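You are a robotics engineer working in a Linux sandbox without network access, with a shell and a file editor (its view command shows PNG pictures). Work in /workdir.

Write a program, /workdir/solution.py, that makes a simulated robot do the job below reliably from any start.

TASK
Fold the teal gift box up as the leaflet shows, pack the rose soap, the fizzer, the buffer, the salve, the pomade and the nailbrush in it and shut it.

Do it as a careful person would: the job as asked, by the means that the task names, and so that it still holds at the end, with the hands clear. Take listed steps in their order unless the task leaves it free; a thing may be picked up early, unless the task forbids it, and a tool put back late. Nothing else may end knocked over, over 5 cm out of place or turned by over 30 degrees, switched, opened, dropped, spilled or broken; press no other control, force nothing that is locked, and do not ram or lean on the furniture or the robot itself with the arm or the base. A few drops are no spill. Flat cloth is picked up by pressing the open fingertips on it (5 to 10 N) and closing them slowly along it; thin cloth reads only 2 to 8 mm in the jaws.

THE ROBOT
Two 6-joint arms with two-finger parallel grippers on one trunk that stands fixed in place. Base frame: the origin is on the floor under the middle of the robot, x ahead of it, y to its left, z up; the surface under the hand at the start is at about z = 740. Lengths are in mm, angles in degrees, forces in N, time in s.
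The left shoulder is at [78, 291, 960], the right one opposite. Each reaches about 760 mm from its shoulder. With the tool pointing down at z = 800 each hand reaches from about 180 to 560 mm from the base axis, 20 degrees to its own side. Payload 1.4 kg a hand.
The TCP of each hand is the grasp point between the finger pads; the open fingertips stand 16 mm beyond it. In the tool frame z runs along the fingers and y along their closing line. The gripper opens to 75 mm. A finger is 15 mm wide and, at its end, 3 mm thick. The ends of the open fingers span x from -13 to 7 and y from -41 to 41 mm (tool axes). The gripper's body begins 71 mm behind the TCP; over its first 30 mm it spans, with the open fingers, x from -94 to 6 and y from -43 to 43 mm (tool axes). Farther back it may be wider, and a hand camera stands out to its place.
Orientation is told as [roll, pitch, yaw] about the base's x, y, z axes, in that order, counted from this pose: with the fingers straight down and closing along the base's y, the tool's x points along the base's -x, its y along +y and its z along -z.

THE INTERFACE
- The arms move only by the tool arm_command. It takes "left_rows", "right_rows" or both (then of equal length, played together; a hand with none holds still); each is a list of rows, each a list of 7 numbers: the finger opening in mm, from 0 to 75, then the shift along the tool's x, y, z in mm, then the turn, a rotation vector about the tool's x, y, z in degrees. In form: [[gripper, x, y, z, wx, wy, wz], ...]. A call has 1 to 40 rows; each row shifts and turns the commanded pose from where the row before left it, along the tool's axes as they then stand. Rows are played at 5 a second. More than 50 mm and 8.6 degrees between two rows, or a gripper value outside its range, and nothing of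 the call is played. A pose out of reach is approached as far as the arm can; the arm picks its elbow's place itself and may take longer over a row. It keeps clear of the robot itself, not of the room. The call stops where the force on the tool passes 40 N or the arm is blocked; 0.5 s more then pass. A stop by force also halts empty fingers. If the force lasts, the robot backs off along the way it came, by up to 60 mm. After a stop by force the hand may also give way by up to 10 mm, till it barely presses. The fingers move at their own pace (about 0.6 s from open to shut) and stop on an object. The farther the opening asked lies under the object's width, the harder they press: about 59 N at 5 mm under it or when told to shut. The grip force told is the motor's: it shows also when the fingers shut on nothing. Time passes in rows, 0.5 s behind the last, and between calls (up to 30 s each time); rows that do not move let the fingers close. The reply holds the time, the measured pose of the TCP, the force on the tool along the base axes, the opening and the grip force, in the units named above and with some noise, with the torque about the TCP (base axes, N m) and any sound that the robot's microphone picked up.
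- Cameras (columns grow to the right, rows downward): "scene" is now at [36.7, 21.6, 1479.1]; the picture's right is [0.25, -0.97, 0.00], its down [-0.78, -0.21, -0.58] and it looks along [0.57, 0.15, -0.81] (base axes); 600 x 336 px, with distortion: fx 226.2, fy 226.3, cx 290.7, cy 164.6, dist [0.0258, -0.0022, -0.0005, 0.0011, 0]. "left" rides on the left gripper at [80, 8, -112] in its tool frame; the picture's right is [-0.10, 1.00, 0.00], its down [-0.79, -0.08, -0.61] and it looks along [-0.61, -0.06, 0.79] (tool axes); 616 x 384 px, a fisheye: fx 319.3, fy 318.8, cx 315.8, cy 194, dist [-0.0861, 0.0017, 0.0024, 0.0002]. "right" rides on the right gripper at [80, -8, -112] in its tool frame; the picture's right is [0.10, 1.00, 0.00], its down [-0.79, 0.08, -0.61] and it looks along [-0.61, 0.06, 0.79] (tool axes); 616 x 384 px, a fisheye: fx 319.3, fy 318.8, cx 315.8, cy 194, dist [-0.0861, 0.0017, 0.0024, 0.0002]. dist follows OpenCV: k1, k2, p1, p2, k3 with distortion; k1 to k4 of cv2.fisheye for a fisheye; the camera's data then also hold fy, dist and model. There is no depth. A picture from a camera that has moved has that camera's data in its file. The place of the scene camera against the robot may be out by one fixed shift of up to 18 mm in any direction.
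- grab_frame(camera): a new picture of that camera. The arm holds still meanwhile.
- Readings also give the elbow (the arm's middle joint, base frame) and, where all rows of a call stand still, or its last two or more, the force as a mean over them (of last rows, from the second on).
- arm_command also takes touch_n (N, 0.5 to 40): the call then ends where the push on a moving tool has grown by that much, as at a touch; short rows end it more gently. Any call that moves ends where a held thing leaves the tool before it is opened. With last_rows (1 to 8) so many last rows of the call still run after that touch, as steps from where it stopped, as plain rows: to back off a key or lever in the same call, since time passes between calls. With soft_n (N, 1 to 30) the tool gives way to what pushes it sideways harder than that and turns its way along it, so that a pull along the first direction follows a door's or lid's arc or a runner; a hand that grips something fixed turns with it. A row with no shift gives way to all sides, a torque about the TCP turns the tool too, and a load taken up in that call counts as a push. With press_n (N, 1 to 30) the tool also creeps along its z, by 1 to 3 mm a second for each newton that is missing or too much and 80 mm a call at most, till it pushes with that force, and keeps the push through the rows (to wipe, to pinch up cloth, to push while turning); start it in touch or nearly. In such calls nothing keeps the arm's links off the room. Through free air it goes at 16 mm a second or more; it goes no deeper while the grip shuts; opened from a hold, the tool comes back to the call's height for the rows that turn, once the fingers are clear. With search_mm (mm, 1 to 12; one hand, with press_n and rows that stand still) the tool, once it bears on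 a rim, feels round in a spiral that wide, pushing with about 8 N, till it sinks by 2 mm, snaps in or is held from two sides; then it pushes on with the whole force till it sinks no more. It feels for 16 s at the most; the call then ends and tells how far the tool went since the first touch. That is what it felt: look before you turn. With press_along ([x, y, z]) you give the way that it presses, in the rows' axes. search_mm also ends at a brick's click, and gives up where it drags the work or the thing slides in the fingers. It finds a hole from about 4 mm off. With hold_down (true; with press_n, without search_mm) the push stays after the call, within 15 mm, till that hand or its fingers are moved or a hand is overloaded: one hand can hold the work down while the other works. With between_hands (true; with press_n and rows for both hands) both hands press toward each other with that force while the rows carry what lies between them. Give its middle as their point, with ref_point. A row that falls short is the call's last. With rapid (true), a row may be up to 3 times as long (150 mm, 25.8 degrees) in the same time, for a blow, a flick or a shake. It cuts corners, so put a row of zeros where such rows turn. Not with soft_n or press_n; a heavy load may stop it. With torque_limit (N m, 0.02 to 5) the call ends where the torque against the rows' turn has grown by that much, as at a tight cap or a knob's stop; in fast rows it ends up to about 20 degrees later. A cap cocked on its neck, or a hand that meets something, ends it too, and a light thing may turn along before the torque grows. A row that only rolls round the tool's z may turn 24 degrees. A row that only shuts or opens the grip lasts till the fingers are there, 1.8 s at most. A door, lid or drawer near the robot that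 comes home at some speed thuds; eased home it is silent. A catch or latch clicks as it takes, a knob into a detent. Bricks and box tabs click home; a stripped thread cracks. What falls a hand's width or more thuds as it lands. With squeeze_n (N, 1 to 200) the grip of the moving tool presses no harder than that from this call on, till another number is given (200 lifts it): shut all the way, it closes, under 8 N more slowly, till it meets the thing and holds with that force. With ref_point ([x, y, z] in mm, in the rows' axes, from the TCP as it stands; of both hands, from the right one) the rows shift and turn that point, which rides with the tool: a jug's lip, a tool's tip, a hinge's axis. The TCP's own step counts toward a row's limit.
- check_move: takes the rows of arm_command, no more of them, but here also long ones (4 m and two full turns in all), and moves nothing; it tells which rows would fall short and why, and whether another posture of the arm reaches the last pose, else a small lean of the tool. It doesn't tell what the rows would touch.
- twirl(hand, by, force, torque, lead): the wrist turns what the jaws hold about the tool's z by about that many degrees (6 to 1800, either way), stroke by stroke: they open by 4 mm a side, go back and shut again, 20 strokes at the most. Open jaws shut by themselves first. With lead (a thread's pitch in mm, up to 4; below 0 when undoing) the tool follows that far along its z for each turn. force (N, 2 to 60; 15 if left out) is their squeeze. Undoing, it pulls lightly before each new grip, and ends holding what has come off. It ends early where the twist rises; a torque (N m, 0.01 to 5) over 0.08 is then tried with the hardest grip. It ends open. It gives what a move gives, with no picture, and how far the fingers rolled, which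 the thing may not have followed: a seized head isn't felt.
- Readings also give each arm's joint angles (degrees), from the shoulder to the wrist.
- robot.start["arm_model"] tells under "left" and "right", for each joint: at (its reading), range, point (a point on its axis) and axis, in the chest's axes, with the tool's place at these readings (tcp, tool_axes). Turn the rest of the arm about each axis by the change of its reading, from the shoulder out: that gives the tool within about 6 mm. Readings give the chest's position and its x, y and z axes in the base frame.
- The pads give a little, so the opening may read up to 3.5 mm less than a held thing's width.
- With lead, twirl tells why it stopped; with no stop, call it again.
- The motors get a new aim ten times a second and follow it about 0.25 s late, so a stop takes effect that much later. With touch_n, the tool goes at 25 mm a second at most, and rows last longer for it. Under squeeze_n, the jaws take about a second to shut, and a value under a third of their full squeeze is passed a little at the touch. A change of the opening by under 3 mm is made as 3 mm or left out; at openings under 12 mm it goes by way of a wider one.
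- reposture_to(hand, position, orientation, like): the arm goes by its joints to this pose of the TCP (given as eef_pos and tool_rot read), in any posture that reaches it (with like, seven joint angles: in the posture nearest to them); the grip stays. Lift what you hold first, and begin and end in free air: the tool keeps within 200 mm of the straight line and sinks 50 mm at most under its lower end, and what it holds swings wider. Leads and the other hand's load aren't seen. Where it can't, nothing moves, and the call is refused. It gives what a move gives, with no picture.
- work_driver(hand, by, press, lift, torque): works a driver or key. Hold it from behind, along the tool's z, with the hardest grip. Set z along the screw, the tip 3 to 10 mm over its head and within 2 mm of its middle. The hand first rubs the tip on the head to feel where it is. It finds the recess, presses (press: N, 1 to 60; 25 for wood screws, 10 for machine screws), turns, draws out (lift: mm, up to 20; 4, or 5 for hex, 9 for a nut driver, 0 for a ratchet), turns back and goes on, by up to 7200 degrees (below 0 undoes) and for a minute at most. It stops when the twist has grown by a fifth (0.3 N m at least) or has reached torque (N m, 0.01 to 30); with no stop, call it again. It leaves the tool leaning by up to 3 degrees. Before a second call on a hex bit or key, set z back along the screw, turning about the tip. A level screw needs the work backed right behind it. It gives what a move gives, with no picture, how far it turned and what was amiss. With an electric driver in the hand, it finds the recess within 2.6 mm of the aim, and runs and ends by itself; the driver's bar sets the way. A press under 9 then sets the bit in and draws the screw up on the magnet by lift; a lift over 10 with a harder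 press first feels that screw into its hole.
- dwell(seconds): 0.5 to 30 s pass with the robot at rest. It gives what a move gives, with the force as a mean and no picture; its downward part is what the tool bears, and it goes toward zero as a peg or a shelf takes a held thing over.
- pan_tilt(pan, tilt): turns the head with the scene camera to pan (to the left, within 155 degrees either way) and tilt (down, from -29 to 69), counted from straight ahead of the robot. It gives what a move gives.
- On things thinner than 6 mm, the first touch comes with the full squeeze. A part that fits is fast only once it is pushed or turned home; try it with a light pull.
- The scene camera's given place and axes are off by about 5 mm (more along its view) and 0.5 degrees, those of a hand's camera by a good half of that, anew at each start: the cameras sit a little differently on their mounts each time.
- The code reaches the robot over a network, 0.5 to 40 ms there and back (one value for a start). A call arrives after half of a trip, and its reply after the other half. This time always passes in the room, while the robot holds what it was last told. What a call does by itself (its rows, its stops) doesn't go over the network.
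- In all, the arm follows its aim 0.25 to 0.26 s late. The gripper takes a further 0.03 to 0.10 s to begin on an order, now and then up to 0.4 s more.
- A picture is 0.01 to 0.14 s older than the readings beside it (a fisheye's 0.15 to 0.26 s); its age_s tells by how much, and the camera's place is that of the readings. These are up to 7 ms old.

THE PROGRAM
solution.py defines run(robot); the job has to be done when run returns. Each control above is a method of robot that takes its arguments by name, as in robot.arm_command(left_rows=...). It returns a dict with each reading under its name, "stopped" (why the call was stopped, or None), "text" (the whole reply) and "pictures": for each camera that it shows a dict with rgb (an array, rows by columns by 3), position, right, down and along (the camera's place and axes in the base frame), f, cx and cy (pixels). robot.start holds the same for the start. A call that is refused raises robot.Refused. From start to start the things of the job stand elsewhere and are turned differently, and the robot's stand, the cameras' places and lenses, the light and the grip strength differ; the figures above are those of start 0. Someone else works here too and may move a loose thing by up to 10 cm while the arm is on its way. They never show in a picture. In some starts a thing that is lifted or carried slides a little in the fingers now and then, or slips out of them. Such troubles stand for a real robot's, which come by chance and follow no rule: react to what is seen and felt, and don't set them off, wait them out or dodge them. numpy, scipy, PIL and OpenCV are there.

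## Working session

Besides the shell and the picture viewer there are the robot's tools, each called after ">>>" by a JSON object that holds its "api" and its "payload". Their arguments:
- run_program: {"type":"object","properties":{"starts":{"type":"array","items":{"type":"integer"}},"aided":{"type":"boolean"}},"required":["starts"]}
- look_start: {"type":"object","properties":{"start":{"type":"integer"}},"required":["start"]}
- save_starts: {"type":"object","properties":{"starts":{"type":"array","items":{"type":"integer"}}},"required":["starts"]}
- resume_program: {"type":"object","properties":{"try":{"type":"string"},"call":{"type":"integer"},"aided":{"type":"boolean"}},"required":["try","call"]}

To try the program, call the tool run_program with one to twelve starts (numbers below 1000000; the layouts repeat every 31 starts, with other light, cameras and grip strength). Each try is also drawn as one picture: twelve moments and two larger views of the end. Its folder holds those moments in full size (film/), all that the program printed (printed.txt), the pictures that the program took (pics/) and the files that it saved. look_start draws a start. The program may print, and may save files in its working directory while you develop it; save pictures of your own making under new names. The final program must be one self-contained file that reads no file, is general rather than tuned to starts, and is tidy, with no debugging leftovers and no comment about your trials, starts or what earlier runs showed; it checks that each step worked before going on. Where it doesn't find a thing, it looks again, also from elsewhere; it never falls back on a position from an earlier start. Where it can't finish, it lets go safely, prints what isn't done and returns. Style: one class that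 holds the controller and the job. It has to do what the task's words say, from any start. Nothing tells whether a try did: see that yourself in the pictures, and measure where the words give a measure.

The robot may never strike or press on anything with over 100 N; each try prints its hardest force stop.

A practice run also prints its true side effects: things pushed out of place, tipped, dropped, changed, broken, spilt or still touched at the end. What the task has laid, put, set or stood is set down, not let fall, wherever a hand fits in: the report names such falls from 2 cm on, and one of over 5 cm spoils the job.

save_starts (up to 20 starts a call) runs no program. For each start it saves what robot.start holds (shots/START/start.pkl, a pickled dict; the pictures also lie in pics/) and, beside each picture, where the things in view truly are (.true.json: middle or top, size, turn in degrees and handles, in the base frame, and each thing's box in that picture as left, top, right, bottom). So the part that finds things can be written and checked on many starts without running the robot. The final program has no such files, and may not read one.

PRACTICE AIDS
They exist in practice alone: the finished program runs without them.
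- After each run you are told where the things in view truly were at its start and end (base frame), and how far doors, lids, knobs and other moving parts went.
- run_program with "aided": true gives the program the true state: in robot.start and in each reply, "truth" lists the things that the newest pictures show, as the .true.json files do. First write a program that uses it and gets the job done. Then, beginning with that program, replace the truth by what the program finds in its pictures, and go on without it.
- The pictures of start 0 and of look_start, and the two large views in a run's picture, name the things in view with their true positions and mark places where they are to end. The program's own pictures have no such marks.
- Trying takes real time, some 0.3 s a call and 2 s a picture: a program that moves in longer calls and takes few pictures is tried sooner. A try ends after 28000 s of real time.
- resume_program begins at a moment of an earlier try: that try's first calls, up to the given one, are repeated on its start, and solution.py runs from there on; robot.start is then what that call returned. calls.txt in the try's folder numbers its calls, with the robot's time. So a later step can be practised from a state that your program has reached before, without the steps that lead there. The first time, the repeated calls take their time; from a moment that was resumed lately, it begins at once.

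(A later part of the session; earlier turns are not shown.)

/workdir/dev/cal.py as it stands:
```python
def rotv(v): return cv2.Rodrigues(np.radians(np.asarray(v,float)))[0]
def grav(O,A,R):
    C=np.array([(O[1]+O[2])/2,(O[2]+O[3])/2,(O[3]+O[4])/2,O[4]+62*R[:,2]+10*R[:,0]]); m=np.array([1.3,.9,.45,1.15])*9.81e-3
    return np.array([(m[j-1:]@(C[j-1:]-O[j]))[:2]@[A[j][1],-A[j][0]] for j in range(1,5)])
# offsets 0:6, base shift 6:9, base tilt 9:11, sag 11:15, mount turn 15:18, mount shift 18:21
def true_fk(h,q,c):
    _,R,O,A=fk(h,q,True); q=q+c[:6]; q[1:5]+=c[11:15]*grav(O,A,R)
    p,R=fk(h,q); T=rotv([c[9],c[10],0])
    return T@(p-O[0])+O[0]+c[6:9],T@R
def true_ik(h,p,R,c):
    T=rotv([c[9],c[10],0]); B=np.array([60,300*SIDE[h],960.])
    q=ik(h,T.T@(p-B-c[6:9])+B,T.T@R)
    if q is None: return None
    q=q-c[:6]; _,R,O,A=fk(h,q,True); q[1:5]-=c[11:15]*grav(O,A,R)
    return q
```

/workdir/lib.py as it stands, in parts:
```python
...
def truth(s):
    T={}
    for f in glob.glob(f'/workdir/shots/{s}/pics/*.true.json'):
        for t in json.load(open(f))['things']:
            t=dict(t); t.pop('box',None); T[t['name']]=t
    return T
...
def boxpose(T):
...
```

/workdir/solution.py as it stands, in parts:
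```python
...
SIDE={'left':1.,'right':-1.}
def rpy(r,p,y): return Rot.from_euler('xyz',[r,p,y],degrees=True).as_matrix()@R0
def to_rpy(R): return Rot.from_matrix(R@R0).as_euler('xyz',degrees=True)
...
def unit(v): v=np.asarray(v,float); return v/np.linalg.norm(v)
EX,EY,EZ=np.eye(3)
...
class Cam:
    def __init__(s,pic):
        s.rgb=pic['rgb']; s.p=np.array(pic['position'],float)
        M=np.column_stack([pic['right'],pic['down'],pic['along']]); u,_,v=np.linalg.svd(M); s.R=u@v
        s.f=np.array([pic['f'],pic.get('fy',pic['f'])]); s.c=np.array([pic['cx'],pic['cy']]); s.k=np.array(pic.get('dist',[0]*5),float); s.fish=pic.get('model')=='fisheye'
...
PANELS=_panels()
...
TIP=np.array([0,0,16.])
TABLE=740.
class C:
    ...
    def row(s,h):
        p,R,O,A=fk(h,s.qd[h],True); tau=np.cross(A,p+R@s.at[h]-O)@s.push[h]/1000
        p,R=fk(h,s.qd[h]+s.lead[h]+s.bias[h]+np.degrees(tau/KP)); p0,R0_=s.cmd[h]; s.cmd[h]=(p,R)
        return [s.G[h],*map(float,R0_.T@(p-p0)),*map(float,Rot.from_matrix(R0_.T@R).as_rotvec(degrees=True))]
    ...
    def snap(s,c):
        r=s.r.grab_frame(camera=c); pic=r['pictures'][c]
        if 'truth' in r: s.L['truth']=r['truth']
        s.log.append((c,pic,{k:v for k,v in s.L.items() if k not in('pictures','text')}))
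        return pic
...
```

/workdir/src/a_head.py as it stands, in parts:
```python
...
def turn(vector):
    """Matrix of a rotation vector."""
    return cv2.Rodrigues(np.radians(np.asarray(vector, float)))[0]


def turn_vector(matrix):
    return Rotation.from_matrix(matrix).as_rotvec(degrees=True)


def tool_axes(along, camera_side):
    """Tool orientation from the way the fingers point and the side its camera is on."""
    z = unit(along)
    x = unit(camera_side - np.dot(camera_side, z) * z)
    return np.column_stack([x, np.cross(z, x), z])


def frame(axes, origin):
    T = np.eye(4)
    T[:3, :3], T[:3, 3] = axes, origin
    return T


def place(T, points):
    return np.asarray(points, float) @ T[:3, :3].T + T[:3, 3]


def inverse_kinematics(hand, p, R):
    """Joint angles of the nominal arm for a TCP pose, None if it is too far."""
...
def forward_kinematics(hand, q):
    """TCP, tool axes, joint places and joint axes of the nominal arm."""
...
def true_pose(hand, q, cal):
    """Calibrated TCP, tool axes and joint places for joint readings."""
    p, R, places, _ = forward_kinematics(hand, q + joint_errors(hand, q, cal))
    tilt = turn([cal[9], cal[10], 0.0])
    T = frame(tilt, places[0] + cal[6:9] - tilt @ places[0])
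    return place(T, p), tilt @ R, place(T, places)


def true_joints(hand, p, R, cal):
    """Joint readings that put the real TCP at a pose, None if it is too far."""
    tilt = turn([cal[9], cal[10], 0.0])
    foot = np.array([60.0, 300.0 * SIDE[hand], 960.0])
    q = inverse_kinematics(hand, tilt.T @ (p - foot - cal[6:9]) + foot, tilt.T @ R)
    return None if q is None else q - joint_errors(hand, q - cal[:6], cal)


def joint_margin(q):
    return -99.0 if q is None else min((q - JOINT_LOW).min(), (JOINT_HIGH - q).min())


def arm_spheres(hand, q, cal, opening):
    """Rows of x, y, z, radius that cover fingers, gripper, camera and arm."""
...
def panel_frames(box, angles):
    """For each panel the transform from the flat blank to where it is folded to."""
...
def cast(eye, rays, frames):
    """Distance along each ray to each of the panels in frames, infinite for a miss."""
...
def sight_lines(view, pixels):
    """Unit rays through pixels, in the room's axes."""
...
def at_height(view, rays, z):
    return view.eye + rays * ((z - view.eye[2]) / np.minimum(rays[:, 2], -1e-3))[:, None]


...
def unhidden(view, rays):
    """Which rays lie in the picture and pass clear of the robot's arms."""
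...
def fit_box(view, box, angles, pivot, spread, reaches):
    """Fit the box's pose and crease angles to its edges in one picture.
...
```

```bash
cd /workdir && cat > src/b_motion.py <<'E'
class BoxPacker:
    """The two-arm controller and the job.  A step that cannot be done raises RuntimeError."""

    def __init__(self, robot):
        self.robot = robot
        self.reading = robot.start
        self.arms = {}
        for hand in SIDE:
            self.arms[hand] = SimpleNamespace(cal=CAL_MEAN.copy(), opening=75.0, box=None)
            self.resync(hand)
        self.head = np.eye(4)  # correction of the scene camera's given place
        self.box = np.eye(4)  # mirrored when the lid lies to the robot's right
        self.angles = dict.fromkeys(CREASES, 0.0)
        self.front_hand, self.lid_hand = "right", "left"
        self.set_share = 0.68  # share of a fold beyond its elastic range that the card keeps

    # ------------------------------------------------------------------ motion

    def joints(self, hand):
        """Joint readings, made finer by the reading of the tool's pose."""
        angles = Rotation.from_euler("xyz", self.reading[hand + "_tool_rot"], degrees=True)
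        R = angles.as_matrix() @ np.diag([-1.0, 1.0, -1.0])
        fine = inverse_kinematics(hand, np.array(self.reading[hand + "_eef_pos"]), R)
        read = np.delete(self.reading[hand + "_joint angles"], 2)
        return read if fine is None else np.clip(fine, read - 0.05, read + 0.05)

    def opening(self, hand):
        return self.reading[hand + "_opening"]

    def resync(self, hand):
        """Take the measured pose as the commanded one."""
        arm = self.arms[hand]
        arm.goal = self.joints(hand)
        arm.command = forward_kinematics(hand, arm.goal)[:2]
        arm.lead, arm.push, arm.point, arm.rows = np.zeros(6), np.zeros(3), TIP, []

    def pose(self, hand, point=TIP, q=None):
        """Where a point of the tool is, and the tool's axes."""
        p, R, _ = true_pose(hand, self.joints(hand) if q is None else q, self.arms[hand].cal)
        return p + R @ point, R

    def solve(self, hand, p, R, point=TIP):
        return true_joints(hand, p - R @ point, R, self.arms[hand].cal)

    def spheres(self, hand, q=None):
        q = self.joints(hand) if q is None else q
        return arm_spheres(hand, q, self.arms[hand].cal, self.opening(hand))

    def add_row(self, hand):
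        """Queue the command that holds the goal against friction and gives the wanted push."""
        arm = self.arms[hand]
        p, R, places, axes = forward_kinematics(hand, arm.goal)
        torque = np.cross(axes, p + R @ arm.point - places) @ arm.push / 1000
        q = arm.goal + arm.lead + np.degrees(torque / JOINT_STIFFNESS)
        p, R = forward_kinematics(hand, np.clip(q, JOINT_LOW, JOINT_HIGH))[:2]
        shift, twist = p - arm.command[0], turn_vector(arm.command[1].T @ R)
        parts = int(max(np.linalg.norm(shift) / 48, np.linalg.norm(twist) / 8.4)) + 1
        for part in range(parts):
            now = arm.command[1] @ turn(twist * part / parts)
            arm.rows.append(np.r_[arm.opening, now.T @ shift / parts, twist / parts].tolist())
        arm.command = p, R

    def add_goal(self, hand, q):
        arm = self.arms[hand]
        step = q - arm.goal
        limit = np.maximum(JOINT_FRICTION, abs(arm.lead) - 0.1 * abs(step))
        arm.lead = np.clip(arm.lead + 3 * step, -limit, limit)
        arm.goal = q
        self.add_row(hand)

    def add_line(self, hand, p=None, R=None, point=None, opening=None, push=None, step=15.0):
        """Queue a straight move of a point of the tool; what is not given stays as it is."""
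        arm = self.arms[hand]
        arm.point = arm.point if point is None else point
        arm.opening = arm.opening if opening is None else float(np.clip(opening, 0, 75))
        p0, R0 = self.pose(hand, arm.point, arm.goal)
        push0 = arm.push
        shift = np.zeros(3) if p is None else p - p0
        twist = np.zeros(3) if R is None else turn_vector(R0.T @ R)
        more = np.zeros(3) if push is None else push - push0
        count = int(np.linalg.norm([shift / step, twist / 4, more / 4], axis=1).max()) + 1
        for t in np.arange(1, count + 1) / count:
            q = self.solve(hand, p0 + shift * t, R0 @ turn(twist * t), arm.point)
            if joint_margin(q) < 0:
                self.play()
                raise RuntimeError(f"the {hand} hand cannot reach")
            arm.push = push0 + more * t
            self.add_goal(hand, q)

    def play(self, **options):
        """Send the queued rows of both arms, and check that they were carried out."""
        while any(arm.rows for arm in self.arms.values()):
            count = min(40, max(len(arm.rows) for arm in self.arms.values()))
            rows = {}
            for hand, arm in self.arms.items():
                if arm.rows:
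                    rows[hand + "_rows"] = (arm.rows + [[arm.opening] + [0.0] * 6] * count)[:count]
                    arm.rows = arm.rows[count:]
            self.reading = self.robot.arm_command(**rows, **options)
            if self.reading["stopped"] or "short by" in self.reading["text"]:
                for hand in SIDE:
                    self.resync(hand)
                raise RuntimeError(self.reading["stopped"] or "an arm fell short of its way")

    def move(self, hand, *where, squeeze=None, **how):
        self.add_line(hand, *where, **how)
        self.play(**({"squeeze_n": squeeze} if squeeze else {}))

    def wait(self, seconds=0.5):
        self.reading = self.robot.dwell(seconds=seconds)

    def settle(self, hand, tolerance=1.2):
        """Take out what friction has left between the goal and the arm."""
        arm = self.arms[hand]
        for _ in range(3):
            miss = self.pose(hand)[0] - self.pose(hand, q=arm.goal)[0]
            if np.linalg.norm(miss) < tolerance:
                break
            error = arm.goal - self.joints(hand)
            way = np.sign(error)
            lead = way * np.clip(way * arm.lead + abs(error), 0.7 * JOINT_FRICTION, 3.0)
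            arm.lead = np.where(abs(error) < 0.07, arm.lead, lead)
            self.add_row(hand)
            self.play()

    def headroom(self, hand, q, height):
        """How far the hand is above a height over the table, and above the robot's deck."""
        spheres = self.spheres(hand, q)[:-12]
        floor = np.where(spheres[:, 0] - spheres[:, 3] < 180, 915.0, TABLE + height)
        return (spheres[:, 2] - spheres[:, 3] - floor).min()

    def add_swing(self, hand, goal, height=60.0, opening=None):
        """Queue a move by the joints, arched so that the hand keeps its height."""
        if joint_margin(goal) < 0:
            raise RuntimeError(f"the {hand} hand cannot reach")
        arm = self.arms[hand]
        arm.opening = arm.opening if opening is None else opening
        start = arm.goal
        count = int(abs((goal - start) / [3.0, 3.0, 4.0, 5.0, 5.0, 6.0]).max() * 1.3) + 2
        for t in np.arange(1, count) / count:
            q = start + (goal - start) * (t - 0.06 * sin(360 * t))
            for _ in range(int(2.5 * count * min(t, 1 - t))):
                if self.headroom(hand, q, height) > 0:
                    break
                q[1] -= 1.0
            self.add_goal(hand, q)
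        self.add_goal(hand, goal)

    def park(self, *hands):
        for hand in hands:
            self.add_swing(hand, np.array([-45.0, 5.0, 92.0, 75.0, 90.0, 0.0]), 100.0)
        self.play()

    def box_pose(self, box, at, along, side, offset=np.zeros(3)):
        """Room pose for a pose in the box frame; offset leads from the tip to the point meant."""
        B = box[:3, :3]
        R = tool_axes(B @ along, B @ side)
        return place(box, at), R, TIP + R.T @ B @ offset

    def add_reach(self, hand, *pose, push=None, **how):
        """Queue a straight move in the box frame, as this hand last saw the box."""
        box = self.arms[hand].box
        push = None if push is None else box[:3, :3] @ push
        self.add_line(hand, *self.box_pose(box, *pose), push=push, **how)

    def reach(self, hand, *pose, squeeze=None, **how):
        self.add_reach(hand, *pose, **how)
        self.play(**({"squeeze_n": squeeze} if squeeze else {}))

    def hover(self, hand, *pose, height=60.0, opening=None):
        self.arms[hand].box = self.box
        self.add_swing(hand, self.solve(hand, *self.box_pose(self.box, *pose)), height, opening)
        self.play()

    def margin(self, hand, *pose):
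        return joint_margin(self.solve(hand, *self.box_pose(self.box, *pose)))

    def in_box(self, hand):
        """Where the tool's working point is in the box frame."""
        arm = self.arms[hand]
        return place(np.linalg.inv(arm.box), self.pose(hand, arm.point)[0])

    def lift(self, hand, height=75.0):
        """Stop pressing and go straight up."""
        arm = self.arms[hand]
        self.add_line(hand, push=np.zeros(3))
        p = self.pose(hand, arm.point, arm.goal)[0]
        self.move(hand, np.r_[p[:2], max(p[2], TABLE + height)], step=12.0)

E
cat > src/c_sight.py <<'E'
    # ------------------------------------------------------------------- sight

    def snap(self, camera):
        """Take a picture and give it the camera's calibrated place."""
        self.wait()
        picture = self.robot.grab_frame(camera=camera)["pictures"][camera]
        rgb = np.asarray(picture["rgb"], np.float32)
        r, g, b = cv2.split(cv2.GaussianBlur(rgb, (0, 0), 0.7))
        u, _, v = np.linalg.svd(np.column_stack([picture[k] for k in ("right", "down", "along")]))
        view = SimpleNamespace(
            camera=camera,
            rgb=rgb,
            teal=np.clip((np.minimum(g, b) - r - 0.3 * abs(g - b)) / (g + b + 10) / 0.22, 0, 1),
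            focal=np.array([picture["f"], picture.get("fy", picture["f"])]),
            centre=np.array([picture["cx"], picture["cy"]]),
            distortion=np.array(picture.get("dist", [0.0] * 5), float),
            fisheye=picture.get("model") == "fisheye",
            mount=frame(u @ v, picture["position"]),
            arms=np.vstack([self.spheres(hand) for hand in SIDE]),
        )
        if camera in SIDE:
            view.joints = self.joints(camera)
            p, R = forward_kinematics(camera, view.joints)[:2]
            view.mount = np.linalg.inv(frame(R, p)) @ view.mount
        T = self.camera_frame(view)
        view.axes, view.eye = T[:3, :3], T[:3, 3]
        return view

    def camera_frame(self, view, cal=None):
        if view.camera == "scene":
            return self.head @ view.mount
        cal = self.arms[view.camera].cal if cal is None else cal
        p, R, _ = true_pose(view.camera, view.joints, cal)
        return frame(R, p) @ view.mount

    @staticmethod
    def laid_flat(box):
        """The nearest pose in which the box's floor lies on the table."""
        x = unit(box[:3, 0] * [1, 1, 0])
        y = np.cross(EZ, x) * np.sign(np.linalg.det(box))
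        return frame(np.column_stack([x, y, EZ]), [*box[:2, 3], TABLE])

    def box_guesses(self, view, yaws):
        """Poses in which the box covers the picture's largest teal patch, the best first."""
        count, labels, stats, _ = cv2.connectedComponentsWithStats(np.uint8(view.teal > 0.5))
        pixels = np.argwhere(np.ones(labels.shape)[::4, ::4]) * 4
        rays = sight_lines(view, pixels[:, ::-1])
        spots = at_height(view, rays, TABLE)
        near = (abs(spots[:, :2] - [420, 0]) < [330, 520]).all(1) & unhidden(view, rays)
        rays, spots, labels = rays[near], spots[near], labels[tuple(pixels[near].T)]
        if not labels.any():
            return []
        patch = labels == np.bincount(labels)[1:].argmax() + 1
        guesses = []
        for yaw in yaws:
            box = frame(turn(yaw * EZ) @ self.box[:3, :3], spots[patch].mean(0))
            for _ in range(2):
                covered = np.isfinite(cast(view.eye, rays, panel_frames(box, self.angles))).any(0)
                if covered.any():
                    box[:3, 3] += spots[patch].mean(0) - spots[covered].mean(0)
            guesses.append(((covered != patch).sum(), box))
        return [box for _, box in sorted(guesses, key=lambda guess: guess[0])]

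    def find_box(self, yaws=range(-40, 41, 10)):
        """With both arms out of the way, find the box in the scene camera's picture."""
        self.park(*SIDE)
        spread = np.r_[20, 20, 12, 0.5, 0.5, 8, [0.1 + 0.05 * self.angles[n] for n in CREASES]]
        for pan, tilt in ((0, 62), (15, 52), (-15, 52)):
            self.reading = self.robot.pan_tilt(pan=pan, tilt=tilt)
            view = self.snap("scene")
            fits = [
                fit_box(view, box, self.angles, box[:3, 3], spread, (10, 6, 4, 2, 2))
                for box in self.box_guesses(view, yaws)[:4]
            ]
            fit = max(fits, key=lambda fit: fit.quality, default=None)
            if fit and fit.quality > 0.7:
                self.box, self.angles = self.laid_flat(fit.box), fit.angles
                self.head = self.box @ np.linalg.inv(fit.box) @ self.head
                return
        raise RuntimeError("the box cannot be found")

    def scan_crease(self, view, name, candidates):
        """The angle of one crease that explains the teal in a picture best."""
        moving = [n for n, row in zip(PANELS, EDGES.carried) if row[CREASES.index(name)]]
        pixels = np.argwhere(np.ones(view.teal.shape)[::5, ::5]) * 5
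        rays = sight_lines(view, pixels[:, ::-1])
        box = self.arms[view.camera].box
        fixed = {n: T for n, T in panel_frames(box, self.angles).items() if n not in moving}
        useful = unhidden(view, rays) & np.isinf(cast(view.eye, rays, fixed)).all(0)
        teal, rays = view.teal[tuple(pixels[useful].T)] > 0.5, rays[useful]
        costs = []
        for angle in candidates:
            frames = panel_frames(box, {**self.angles, name: angle})
            covered = np.isfinite(cast(view.eye, rays, {n: frames[n] for n in moving})).any(0)
            costs.append((covered != teal).sum() + 0.2 * abs(angle - self.angles[name]))
        return candidates[np.argmin(costs)]

    def look(self, hand, *changed):
        """Measure the box from a hand's camera; changed are creases that were just worked."""
        view = self.snap(hand)
        tip = self.pose(hand)[0]
        loose = [15 if n in changed else 0.3 + 0.03 * abs(self.angles[n]) for n in CREASES]
        spread = np.r_[8, 8, 2.5, 0.4, 0.4, 3, loose]
        fit = fit_box(view, self.box, self.angles, tip, spread, (30, 16, 8, 4, 3))
        self.arms[hand].box = fit.box
        for name in changed:
            angle = self.scan_crease(view, name, np.arange(0.0, 125.0, 5.0))
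            if abs(angle - fit.angles[name]) > 5:
                other = fit_box(view, fit.box, {**fit.angles, name: angle}, tip, spread, (8, 4, 3))
                fit = max(fit, other, key=lambda fit: fit.quality)
        self.fit = fit
        if fit.quality < 0.6:
            raise RuntimeError("the box is not where it was")
        self.arms[hand].box, self.box, self.angles = fit.box, self.laid_flat(fit.box), fit.angles

    def viewpoints(self, hand, count):
        """Well spread postures from which a hand's camera sees much of the flat blank."""
        random = np.random.default_rng(1)
        postures = []
        for _ in range(1500):
            heading = turn(EZ * (random.uniform(-115, 115) - 30 * SIDE[hand]))
            R = turn([*random.uniform(-32, 32, 2), 0]) @ heading @ tool_axes(-EZ, -EX)
            target = place(self.box, [random.uniform(-70, 70), random.uniform(-110, 250), 0])
            eye = target - R @ [-0.4, 0.0, 0.92] * random.uniform(190, 300)
            tip = eye - R @ [80.0, 0.0, -128.0]
            q = self.solve(hand, tip, R)
            if tip[2] > TABLE + 55 and tip[1] * SIDE[hand] > -120 and joint_margin(q) > 5:
                x = self.spheres(hand, q)[:-12, 0]
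                if x.max() < 530 and x.min() > 150 and self.headroom(hand, q, 50.0) > 5:
                    postures.append((eye[2], q))
        postures = np.array([q for _, q in sorted(postures, key=lambda entry: -entry[0])])
        chosen = list(postures[:1])
        while len(chosen) < min(count, len(postures)):
            apart = np.linalg.norm((postures[:, None] - chosen) * [1, 1, 1, 1, 1.5, 0.7], axis=2)
            chosen.append(postures[apart.min(1).argmax()])
        return chosen[:1] + sorted(chosen[1:], key=lambda q: q[5] * -np.sign(chosen[0][5]))

    def calibrate_arm(self, hand):
        """Learn the arm's and its camera's errors from pictures of the flat blank."""
        arm = self.arms[hand]
        spread = np.r_[25, 25, 15, 4, 4, 4, [0.1] * len(CREASES)]
        sightings = []

        def misfit(cal):
            errors = [(cal - CAL_MEAN) / CAL_SPREAD]
            for view, tip, box, weight in sightings:
                moved = frame(view.axes, view.eye) @ np.linalg.inv(self.camera_frame(view, cal))
                D = moved @ self.box @ np.linalg.inv(box)
                errors.append(weight @ np.r_[place(D, tip) - tip, turn_vector(D[:3, :3])])
            return np.concatenate(errors)

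        for q in self.viewpoints(hand, 12):
            self.add_swing(hand, q, opening=0.0)
            self.play()
            view, tip = self.snap(hand), self.pose(hand)[0]
            fit = fit_box(view, self.box, self.angles, tip, spread, (50, 40, 25, 12, 6, 3, 3))
            if fit.quality > 0.65:
                seen = np.linalg.inv(fit.information[:6, :6] + np.diag(spread[:6] ** -2))
                doubt = seen + np.diag([0.4] * 3 + [0.08] * 3) ** 2
                sightings.append((view, tip, fit.box, np.linalg.cholesky(np.linalg.inv(doubt)).T))
                arm.cal = least_squares(misfit, arm.cal, loss="soft_l1", f_scale=2, max_nfev=8).x
        self.park(hand)
        self.misfit = misfit(arm.cal)
        return len(sightings) >= 8 and np.mean(misfit(arm.cal) ** 2) < 4

    def calibrate(self):
        """Find the flat blank and calibrate both arms on it."""
        self.find_box(range(0, 360, 10))
        self.box[:3, 0] *= np.sign(self.box[0, 0])
        self.lid_hand = "left" if self.box[1, 1] > 0 else "right"
        self.front_hand = OTHER[self.lid_hand]
        for hand in SIDE:
            for _ in range(3):
                before = self.box
                calibrated = self.calibrate_arm(hand)
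                self.find_box()
                if calibrated and abs((self.box - before) * [200, 200, 0, 1]).max() < 2.5:
                    break
            else:
                raise RuntimeError(f"the {hand} arm cannot be calibrated")

E
cat > src/d_fold.py <<'E'
    # ----------------------------------------------------------------- folding

    def slant(self, hand, at, lean):
        """Finger and camera directions, in the box frame, of a tool that leans to its shoulder."""
        out = unit((place(self.box, at) - [60.0, 300.0 * SIDE[hand], 0.0]) * [1, 1, 0])
        out = self.box[:3, :3].T @ out
        return out * sin(lean) - EZ * cos(lean), -out

    def slide_blank(self, x, y):
        """Slide the blank square to the robot, with a fingertip of each hand pressed on it."""
        spots = {self.front_hand: np.array([0.0, -40, CARD]), self.lid_hand: np.array([0.0, 190, CARD])}
        mirror = SIDE[self.lid_hand]
        goal = frame(np.diag([1.0, mirror, 1.0]), [x, y * mirror, TABLE])
        for _ in range(6):
            start = self.box
            ways = {hand: place(goal, spot) - place(start, spot) for hand, spot in spots.items()}
            far = max(np.linalg.norm(way) for way in ways.values())
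            if far < 9:
                return
            slants = {}
            for hand, spot in spots.items():
                for lean in (10, 20, 30, 38):
                    slants[hand] = self.slant(hand, spot, lean)
                    if self.margin(hand, spot + 70 * EZ, *slants[hand]) > 20:
                        break
                self.hover(hand, spot + 70 * EZ, *slants[hand], opening=0.0)
            for hand, spot in spots.items():
                self.look(hand)
                self.reach(hand, spot + 4 * EZ, *slants[hand], step=10.0)
            for hand, spot in spots.items():
                self.add_reach(hand, spot, *slants[hand], push=-7 * EZ)
            self.play()
            twist = turn_vector(goal[:3, :3] @ start[:3, :3].T)
            for hand, spot in spots.items():
                first = self.pose(hand, q=self.arms[hand].goal)[0] - place(start, spot)
                pull = 4 * ways[hand] / max(np.linalg.norm(ways[hand]), 15)
                self.add_line(hand, push=pull * 0.99 - 7 * EZ)
                for t in np.linspace(0, 1, int(far / 8) + 2)[1:]:
                    box = frame(turn(twist * t) @ start[:3, :3], (start + (goal - start) * t)[:3, 3])
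                    self.add_line(hand, place(box, spot) + first)
            self.play()
            for hand in spots:
                self.add_line(hand, self.pose(hand)[0] + 3 * EZ, push=np.zeros(3))
            self.play()
            for hand in spots:
                self.lift(hand)
            self.box = goal
            self.find_box()
        raise RuntimeError("the blank does not slide into place")

    @staticmethod
    def pinch_pose(crease, outward, side, back, roll, gap, height=0.0):
        """One fingertip stands back from a crease; the other is rolled up about it."""
        across = outward * cos(roll) + EZ * sin(roll)
        along = outward * sin(roll) - EZ * cos(roll)
        anchor = crease - back * outward + (CARD / 2 + 2 * sin(roll) + height) * EZ
        return anchor, along, side, -across * gap / 2

    @staticmethod
    def pinch_gap(length, back, roll, angle):
        """The opening at which such a pinch holds a panel at an angle."""
        if angle - roll < 90:
            return back * cos(roll) + length * cos(angle - roll) + CARD / 2 * sin(angle - roll)
        return (CARD / 2 + back * sin(angle) + CARD * cos(angle)) / sin(angle - roll)

    def plan_pinch(self, hand, panel, shifts):
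        """The place on the crease and the side for the camera that let the hand roll farthest."""
        tangent = np.cross(EZ, panel.outward)
        plans = []
        for shift in shifts:
            for side in (tangent, -tangent):
                place_ = (panel.crease + shift * tangent, panel.outward, side)
                margin = min(self.margin(hand, *self.pinch_pose(*place_, back, -3, 75, 65)) for back in (18, 50))
                for roll in range(0, 51, 5):
                    rolled = min(self.margin(hand, *self.pinch_pose(*place_, back, roll, gap)) for back, gap in ((20, 75), (48, 30)))
                    if min(margin, rolled) < 2:
                        break
                    plans.append((roll + 0.1 * min(margin, rolled, 20) - 0.02 * abs(shift), roll, place_))
        if not plans:
            raise RuntimeError("a crease is out of reach")
        return max(plans, key=lambda plan: plan[0])[1:]

    def pinch(self, hand, place_, length, angle, goal, roll):
        """Pin the card behind a crease with one finger and fold the panel over with the other.

        A flat panel is taken by its edge, by friction.  Gives the angle that it was folded to.
        """
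        farthest = (length - 8) * sin(goal - roll) / sin(roll)
        back = min(48.0, farthest, 69.0 - length * cos(angle))
        level = -2.8 if angle < 8 else 0.0
        press = (22.0 if angle < 8 else 18.0) * -EZ
        self.reach(hand, *self.pinch_pose(*place_, back, level, 75, 55), opening=75.0)
        self.reach(hand, *self.pinch_pose(*place_, back, level, 75, 6), step=10.0)
        self.settle(hand)
        self.add_reach(hand, *self.pinch_pose(*place_, back, level, 75), step=3.0)
        self.reach(hand, *self.pinch_pose(*place_, back, level, 75), push=press)
        for t in np.linspace(0, 1, 5):
            now = level + (roll - level) * t
            asked = self.pinch_gap(length, back, now, angle + (goal - angle) * t) - 9 * (1 - t)
            gap = max(asked, self.opening(hand) - 6)
            self.add_reach(hand, *self.pinch_pose(*place_, back, now, gap), opening=asked, step=3.0)
            self.move(hand, squeeze=12.0 if angle < 8 else 14.0)
        self.reach(hand, *self.pinch_pose(*place_, back, roll, self.opening(hand)))
        angles = np.arange(roll, 180.0)
        gaps = np.array([self.pinch_gap(length, back, roll, a) for a in angles])
        reached = angles[abs(gaps - self.opening(hand) - 1).argmin()]
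        for gap in np.linspace(self.opening(hand), 75, 5)[1:]:
            self.add_reach(hand, *self.pinch_pose(*place_, back, roll, gap), opening=gap)
        self.add_reach(hand, *self.pinch_pose(*place_, back, roll, 75), push=np.zeros(3))
        self.add_reach(hand, *self.pinch_pose(*place_, back, roll - 8, 75, 20))
        self.reach(hand, *self.pinch_pose(*place_, 50, 0, 75, 65))
        return reached

    def fold(self, hand, name, rest, limit, shifts=(0, -35, 35)):
        """Fold a flat panel over, at most to limit, until it stays near the angle rest."""
        panel = PANELS[name]
        roll, place_ = self.plan_pinch(hand, panel, shifts)
        self.hover(hand, *self.pinch_pose(*place_, 50, 0, 75, 65), opening=75.0)
        self.look(hand, name)
        for _ in range(7):
            angle = self.angles[name]
            if angle > rest - 4:
                return
            goal = min(limit, 18 + rest / self.set_share)
            reached = self.pinch(hand, place_, panel.length, angle, goal, roll)
            self.angles[name] = max(angle, (reached - 18) * self.set_share)
            self.look(hand, name)
            if reached > goal - 6 and angle > 20:
                self.set_share = float(np.clip(self.angles[name] / (goal - 18), 0.5, 0.9))
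                if goal == limit and self.angles[name] < angle + 3:
                    break
        if self.angles[name] < rest - 20:
            raise RuntimeError(f"the {name} does not stay up")

    def bring_blank(self):
        self.slide_blank(400, -150)
        self.slide_blank(400, -105)

    def fold_side_walls(self):
        for name in ("far wall", "near wall"):
            self.fold(self.front_hand, name, 88, 146)

    def fold_wings(self):
        for name in ("far wing", "near wing"):
            self.fold(self.lid_hand, name, 93, 170, (0, -20, 20))
        self.fold(self.lid_hand, "flap", 100, 172, (0, -20, 20))

    def steps(self):
        return [self.calibrate, self.bring_blank, self.fold_side_walls, self.fold_wings]
E
cat > src/z_dev.py <<'E'


import pickle, os, sys, time, traceback
np.set_printoptions(precision=1, suppress=True, linewidth=200)
TRUE = {'left side':'near wall','right side':'far wall','wall top':'rim','lid flap':'flap','left lid wing':'near wing','right lid wing':'far wing'}
class Spy:
    def __init__(s, r, n): s.r=r; s.start=r.start; s.Refused=r.Refused; s.n=n; s.log=[]; s.seen={}; s.new={}
    def __getattr__(s, k):
        def f(**a):
            o=getattr(s.r,k)(**a); s.n+=1; s.log.append((s.n,k,a,o))
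            ex=[l for l in o['text'].split('\n') if not l.startswith(('time','left_','right_','chest','head','left joints','right joints'))]
            if k=='arm_command' and ex: print('  !!',s.n,' | '.join(ex)[:260])
            for t in o.get('truth',[]):
                n=t['name'][14:]; n=TRUE.get(n,n).replace('left','near').replace('right','far')
                if 'now' in t and abs(s.seen.get(n,0)-t['now'])>1.4: s.seen[n]=t['now']; s.new[n]='%.0f'%t['now']
                if t['name']=='teal gift box':
                    b=np.array([*t['centre'][:2],t['yaw'],t['tilt']])
                    if abs(b-s.seen.get('box',0)).max()>1.5: s.seen['box']=b; s.new['box']='%g,%g,y%g,t%g'%tuple(b)
            return o
        return f
    def news(s):
        o=' '.join(f'{k}={v}' for k,v in s.new.items()); s.new={}; return o
class Dev(BoxPacker):
    def play(s, **o):
        hs=[h for h,a in s.arms.items() if a.rows]
        try: super().play(**o)
        finally:
            f=sys._getframe(1)
            while f.f_code.co_name in('move','reach','hover','lift','settle'): f=f.f_back
            for h in hs:
                a=s.arms[h]
                if a.box is not None and f.f_code.co_name not in('park','calibrate_arm'):
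                    B=a.box[:3,:3].T; r=lambda v:' '.join('%.0f'%x for x in v)
                    print('   .',s.robot.n,f.f_code.co_name,h[0],'at',r(s.in_box(h)),'e',r(B@(s.pose(h,a.point)[0]-s.pose(h,a.point,a.goal)[0])),'F',r(B@s.reading[h+'_force']),'g%.0f/%.0f'%(s.opening(h),a.opening),s.robot.news())
    def look(s,h,*c):
        s.fit=None
        try: return super().look(h,*c)
        finally:
            f=s.fit
            if f: print(' look',s.robot.n,h[0],'q%.2f'%f.quality,f.box[:3,3],'yaw%.1f'%np.degrees(np.arctan2(f.box[1,0],f.box[0,0])),'tilt',np.degrees(f.box[:2,2]),*['%s~%.0f'%(n,f.angles[n])+'(%.0f)'%s.robot.seen.get(n,0) for n in c],s.robot.news())
    def find_box(s,*a):
        super().find_box(*a); print(' found',s.robot.n,s.box[:3,3],'yaw%.1f'%np.degrees(np.arctan2(s.box[1,0],s.box[0,0])),s.robot.news())
    def calibrate_arm(s,h):
        ok=super().calibrate_arm(h); print(' cal',h,ok,(len(s.misfit)-21)//6,'%.2f'%np.mean(s.misfit**2),s.arms[h].cal); return ok
def run(robot):
    st=pickle.loads(STATE) if STATE else {'n':0}
    spy=Spy(robot,st.pop('n')); d=Dev(spy); d.__dict__.update(st); marks={}
    try:
        for name in STEPS or [f.__name__ for f in d.steps()]:
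            print('==',name,'from call',spy.n,'t=%.0f'%d.reading['time'])
            marks[name]=pickle.dumps({**{k:v for k,v in d.__dict__.items() if k not in('robot','fit','misfit')},'n':spy.n})
            (d.attempt(getattr(d,name)) if hasattr(d,'attempt') and RETRY else getattr(d,name)()) if hasattr(d,name) else globals()[name](d)
        marks['end']=pickle.dumps({**{k:v for k,v in d.__dict__.items() if k not in('robot','fit','misfit')},'n':spy.n}); print('== end',spy.n)
    except Exception as e:
        print('FAILED',spy.n,repr(e),[(f.name,f.lineno) for f in traceback.extract_tb(e.__traceback__)[1:]])
    print('last',{k:(round(v) if k!='box' else v) for k,v in spy.seen.items()})
    if not hasattr(robot,'mock'): pickle.dump(marks,open('marks.pkl','wb')); pickle.dump((robot.start,spy.log),open('log.pkl','wb'))
E
cat > build.py <<'E'
"""build.py [rundir:mark|-] [steps,comma] [extra.py]  -> dev solution.py"""
import sys,glob,pickle,os
a=sys.argv[1:]+[None]*3
src=''.join(open(f).read() for f in sorted(glob.glob('src/[a-x]*.py')))+open('src/z_dev.py').read()
st=None
if a[0] and a[0]!='-':
    d,m=a[0].split(':'); d=glob.glob(f'runs/{d}*')[0]; st=pickle.load(open(d+'/marks.pkl','rb'))[m]; print('resume',os.path.basename(d),'call',pickle.loads(st)['n'])
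src+=f"\nRETRY={bool(os.environ.get('RETRY'))}\nSTEPS={a[1].split(',') if a[1] and a[1]!='-' else None}\n"+(open(a[2]).read() if a[2] else '')+f"\nSTATE={st!r}\n"
open('solution.py','w').write(src)
E
cat > mock.py <<'E'
"""kinematic dry run of solution.py; vision is stubbed"""
import sys,io,contextlib,pickle,numpy as np
g={}; exec(compile(open('solution.py').read(),'solution.py','exec'),g); globals().update({k:v for k,v in g.items() if not k.startswith('__')})
import lib
ST=int(sys.argv[1]) if len(sys.argv)>1 else 31
JOINT_STIFFNESS[:]=1e9; JOINT_FRICTION[:]=0
R0=np.diag([-1.,1,-1]); D=[]; msgs=[]
class Mock:
    mock=True
    class Refused(Exception): pass
    def __init__(s):
        s.start=pickle.loads(STATE)['reading'] if STATE else lib.start(ST); s.L={**s.start,'text':'time','truth':[],'stopped':None}
        s.T={h:(np.array(s.L[h+'_eef_pos']),lib.rpy(*s.L[h+'_tool_rot'])) for h in SIDE}; s.n=0
    def arm_command(s,left_rows=None,right_rows=None,**k):
        rows={h:r for h,r in (('left',left_rows),('right',right_rows)) if r}; w={}; d=D[0]; s.n+=1
        for i in range(len(left_rows or right_rows)):
            for h,r in rows.items():
                r=r[i]; assert np.linalg.norm(r[1:4])<50 and np.linalg.norm(r[4:])<8.6,r
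                p,R=s.T[h]; p=p+R@r[1:4]; R=R@turn(r[4:]); s.T[h]=p,R; q=inverse_kinematics(h,p,R)
                s.L.update({h+'_eef_pos':list(p),h+'_tool_rot':list(lib.to_rpy(R)),h+'_joint angles':list(np.insert(q,2,0)),h+'_opening':r[0]})
                if joint_margin(q)<3: w[h+' q']=q.round()
            B={h:arm_spheres(h,inverse_kinematics(h,*s.T[h]),d.arms[h].cal,s.L[h+'_opening']) for h in SIDE}
            a,b=B['left'],B['right']; m=(np.linalg.norm(a[:,None,:3]-b[:,:3],axis=2)-a[:,3:]-b[:,3]).min()
            if m<20: w['hands']=round(min(w.get('hands',99),m))
            for h in rows:
                C=B[h]; z=(C[56:,2]-C[56:,3]).min()-740
                if z<22: w[h+' table']=round(min(z,w.get(h+' table',99)))
                C=C[:-6]; z=(np.hypot(np.maximum(C[:,0]-160-d.arms[h].cal[6],0),np.maximum(C[:,2]-893,0))-C[:,3]).min()
                if z<15: w[h+' deck']=round(min(z,w.get(h+' deck',99)))
                z=(C[:,0]+C[:,3]).max()
                if z>590: w[h+' xmax']=round(max(z,w.get(h+' xmax',0)))
            s.L['time']+=.2
        if w:
            f=sys._getframe(); ln=[]
            while f:
                if f.f_code.co_filename=='solution.py' and f.f_code.co_name not in('f','play','run','move','reach'): ln.append(f'{f.f_code.co_name}:{f.f_lineno}'+(' '+f.f_locals['name'] if 'name' in f.f_locals else ''))
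                f=f.f_back
            msgs.append(f'call {s.n} {w} {ln[:3]}')
        return dict(s.L)
    def dwell(s,**k): return dict(s.L)
    pan_tilt=dwell
def init(s,r):
    BoxPacker.__init__(s,r); D.append(s)
def add_row(s,h):
    if not hasattr(s,'synced'):
        s.synced=1
        for k,a in s.arms.items(): m.T[k]=a.command=forward_kinematics(k,a.goal)[:2]
    BoxPacker.add_row(s,h)
def look(s,h,*c): s.arms[h].box=s.box
def find_box(s,yaws=()):
    s.park(*SIDE)
    if len(yaws)>20: o,y=lib.boxpose(lib.truth(ST)); s.box=frame(turn(y*EZ),o)
def cal(s,h):
    for q in s.viewpoints(h,12): s.add_swing(h,q); s.play()
    s.park(h); return True
Dev.__init__=init; Dev.look=look; Dev.find_box=find_box; Dev.calibrate_arm=cal; Dev.add_row=add_row
m=Mock(); out=io.StringIO()
with contextlib.redirect_stdout(out): run(m)
print('\n'.join([l for l in out.getvalue().split('\n') if l.startswith(('FAIL','#'))]+msgs[:int(os.environ.get('N',12))])); print('calls',m.n,'time',round(m.L['time']),'warnings',len(msgs))
E
python3 build.py && time python3 mock.py
```

```text
call 29 {'right xmax': 592} ['park:555', 'calibrate:767']
call 53 {'right xmax': 603} ['pinch:865', 'fold:898 far wall', 'fold_side_walls:914 far wall']
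call 54 {'right xmax': 603} ['pinch:866', 'fold:898 far wall', 'fold_side_walls:914 far wall']
call 55 {'right xmax': 603} ['pinch:869', 'fold:898 far wall', 'fold_side_walls:914 far wall']
call 56 {'right xmax': 600} ['pinch:875', 'fold:898 far wall', 'fold_side_walls:914 far wall']
call 85 {'hands': 0} ['hover:576', 'fold:891 near wing', 'fold_wings:918 near wing']
call 86 {'hands': 0} ['pinch:865', 'fold:898 near wing', 'fold_wings:918 near wing']
call 87 {'hands': 6} ['pinch:866', 'fold:898 near wing', 'fold_wings:918 near wing']
call 88 {'hands': 15} ['pinch:869', 'fold:898 near wing', 'fold_wings:918 near wing']
call 89 {'hands': 15} ['pinch:875', 'fold:898 near wing', 'fold_wings:918 near wing']
call 90 {'hands': 16} ['pinch:875', 'fold:898 near wing', 'fold_wings:918 near wing']
call 91 {'hands': 18} ['pinch:875', 'fold:898 near wing', 'fold_wings:918 near wing']
calls 106 time 272 warnings 17
real	0m4.901s
user	0m4.818s
sys	0m0.093s
```

```bash
cd /workdir && ls && wc -l src/*.py
```

```text
build.py
cal31.pkl
calb0.pkl
calb13.pkl
calb31.pkl
calb4.pkl
dev
flatfit.py
last.sh
lib.py
log.pkl
mk.sh
mock.py
mont.py
pics
runs
shots
solution.py
src
start0
t1.py
t2.py
t2b.py
t3.py
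t3b.py
t4.py
t5.py
t6.py
v
  403 src/a_head.py
  189 src/b_motion.py
  181 src/c_sight.py
  149 src/d_fold.py
   57 src/z_dev.py
  979 total
```

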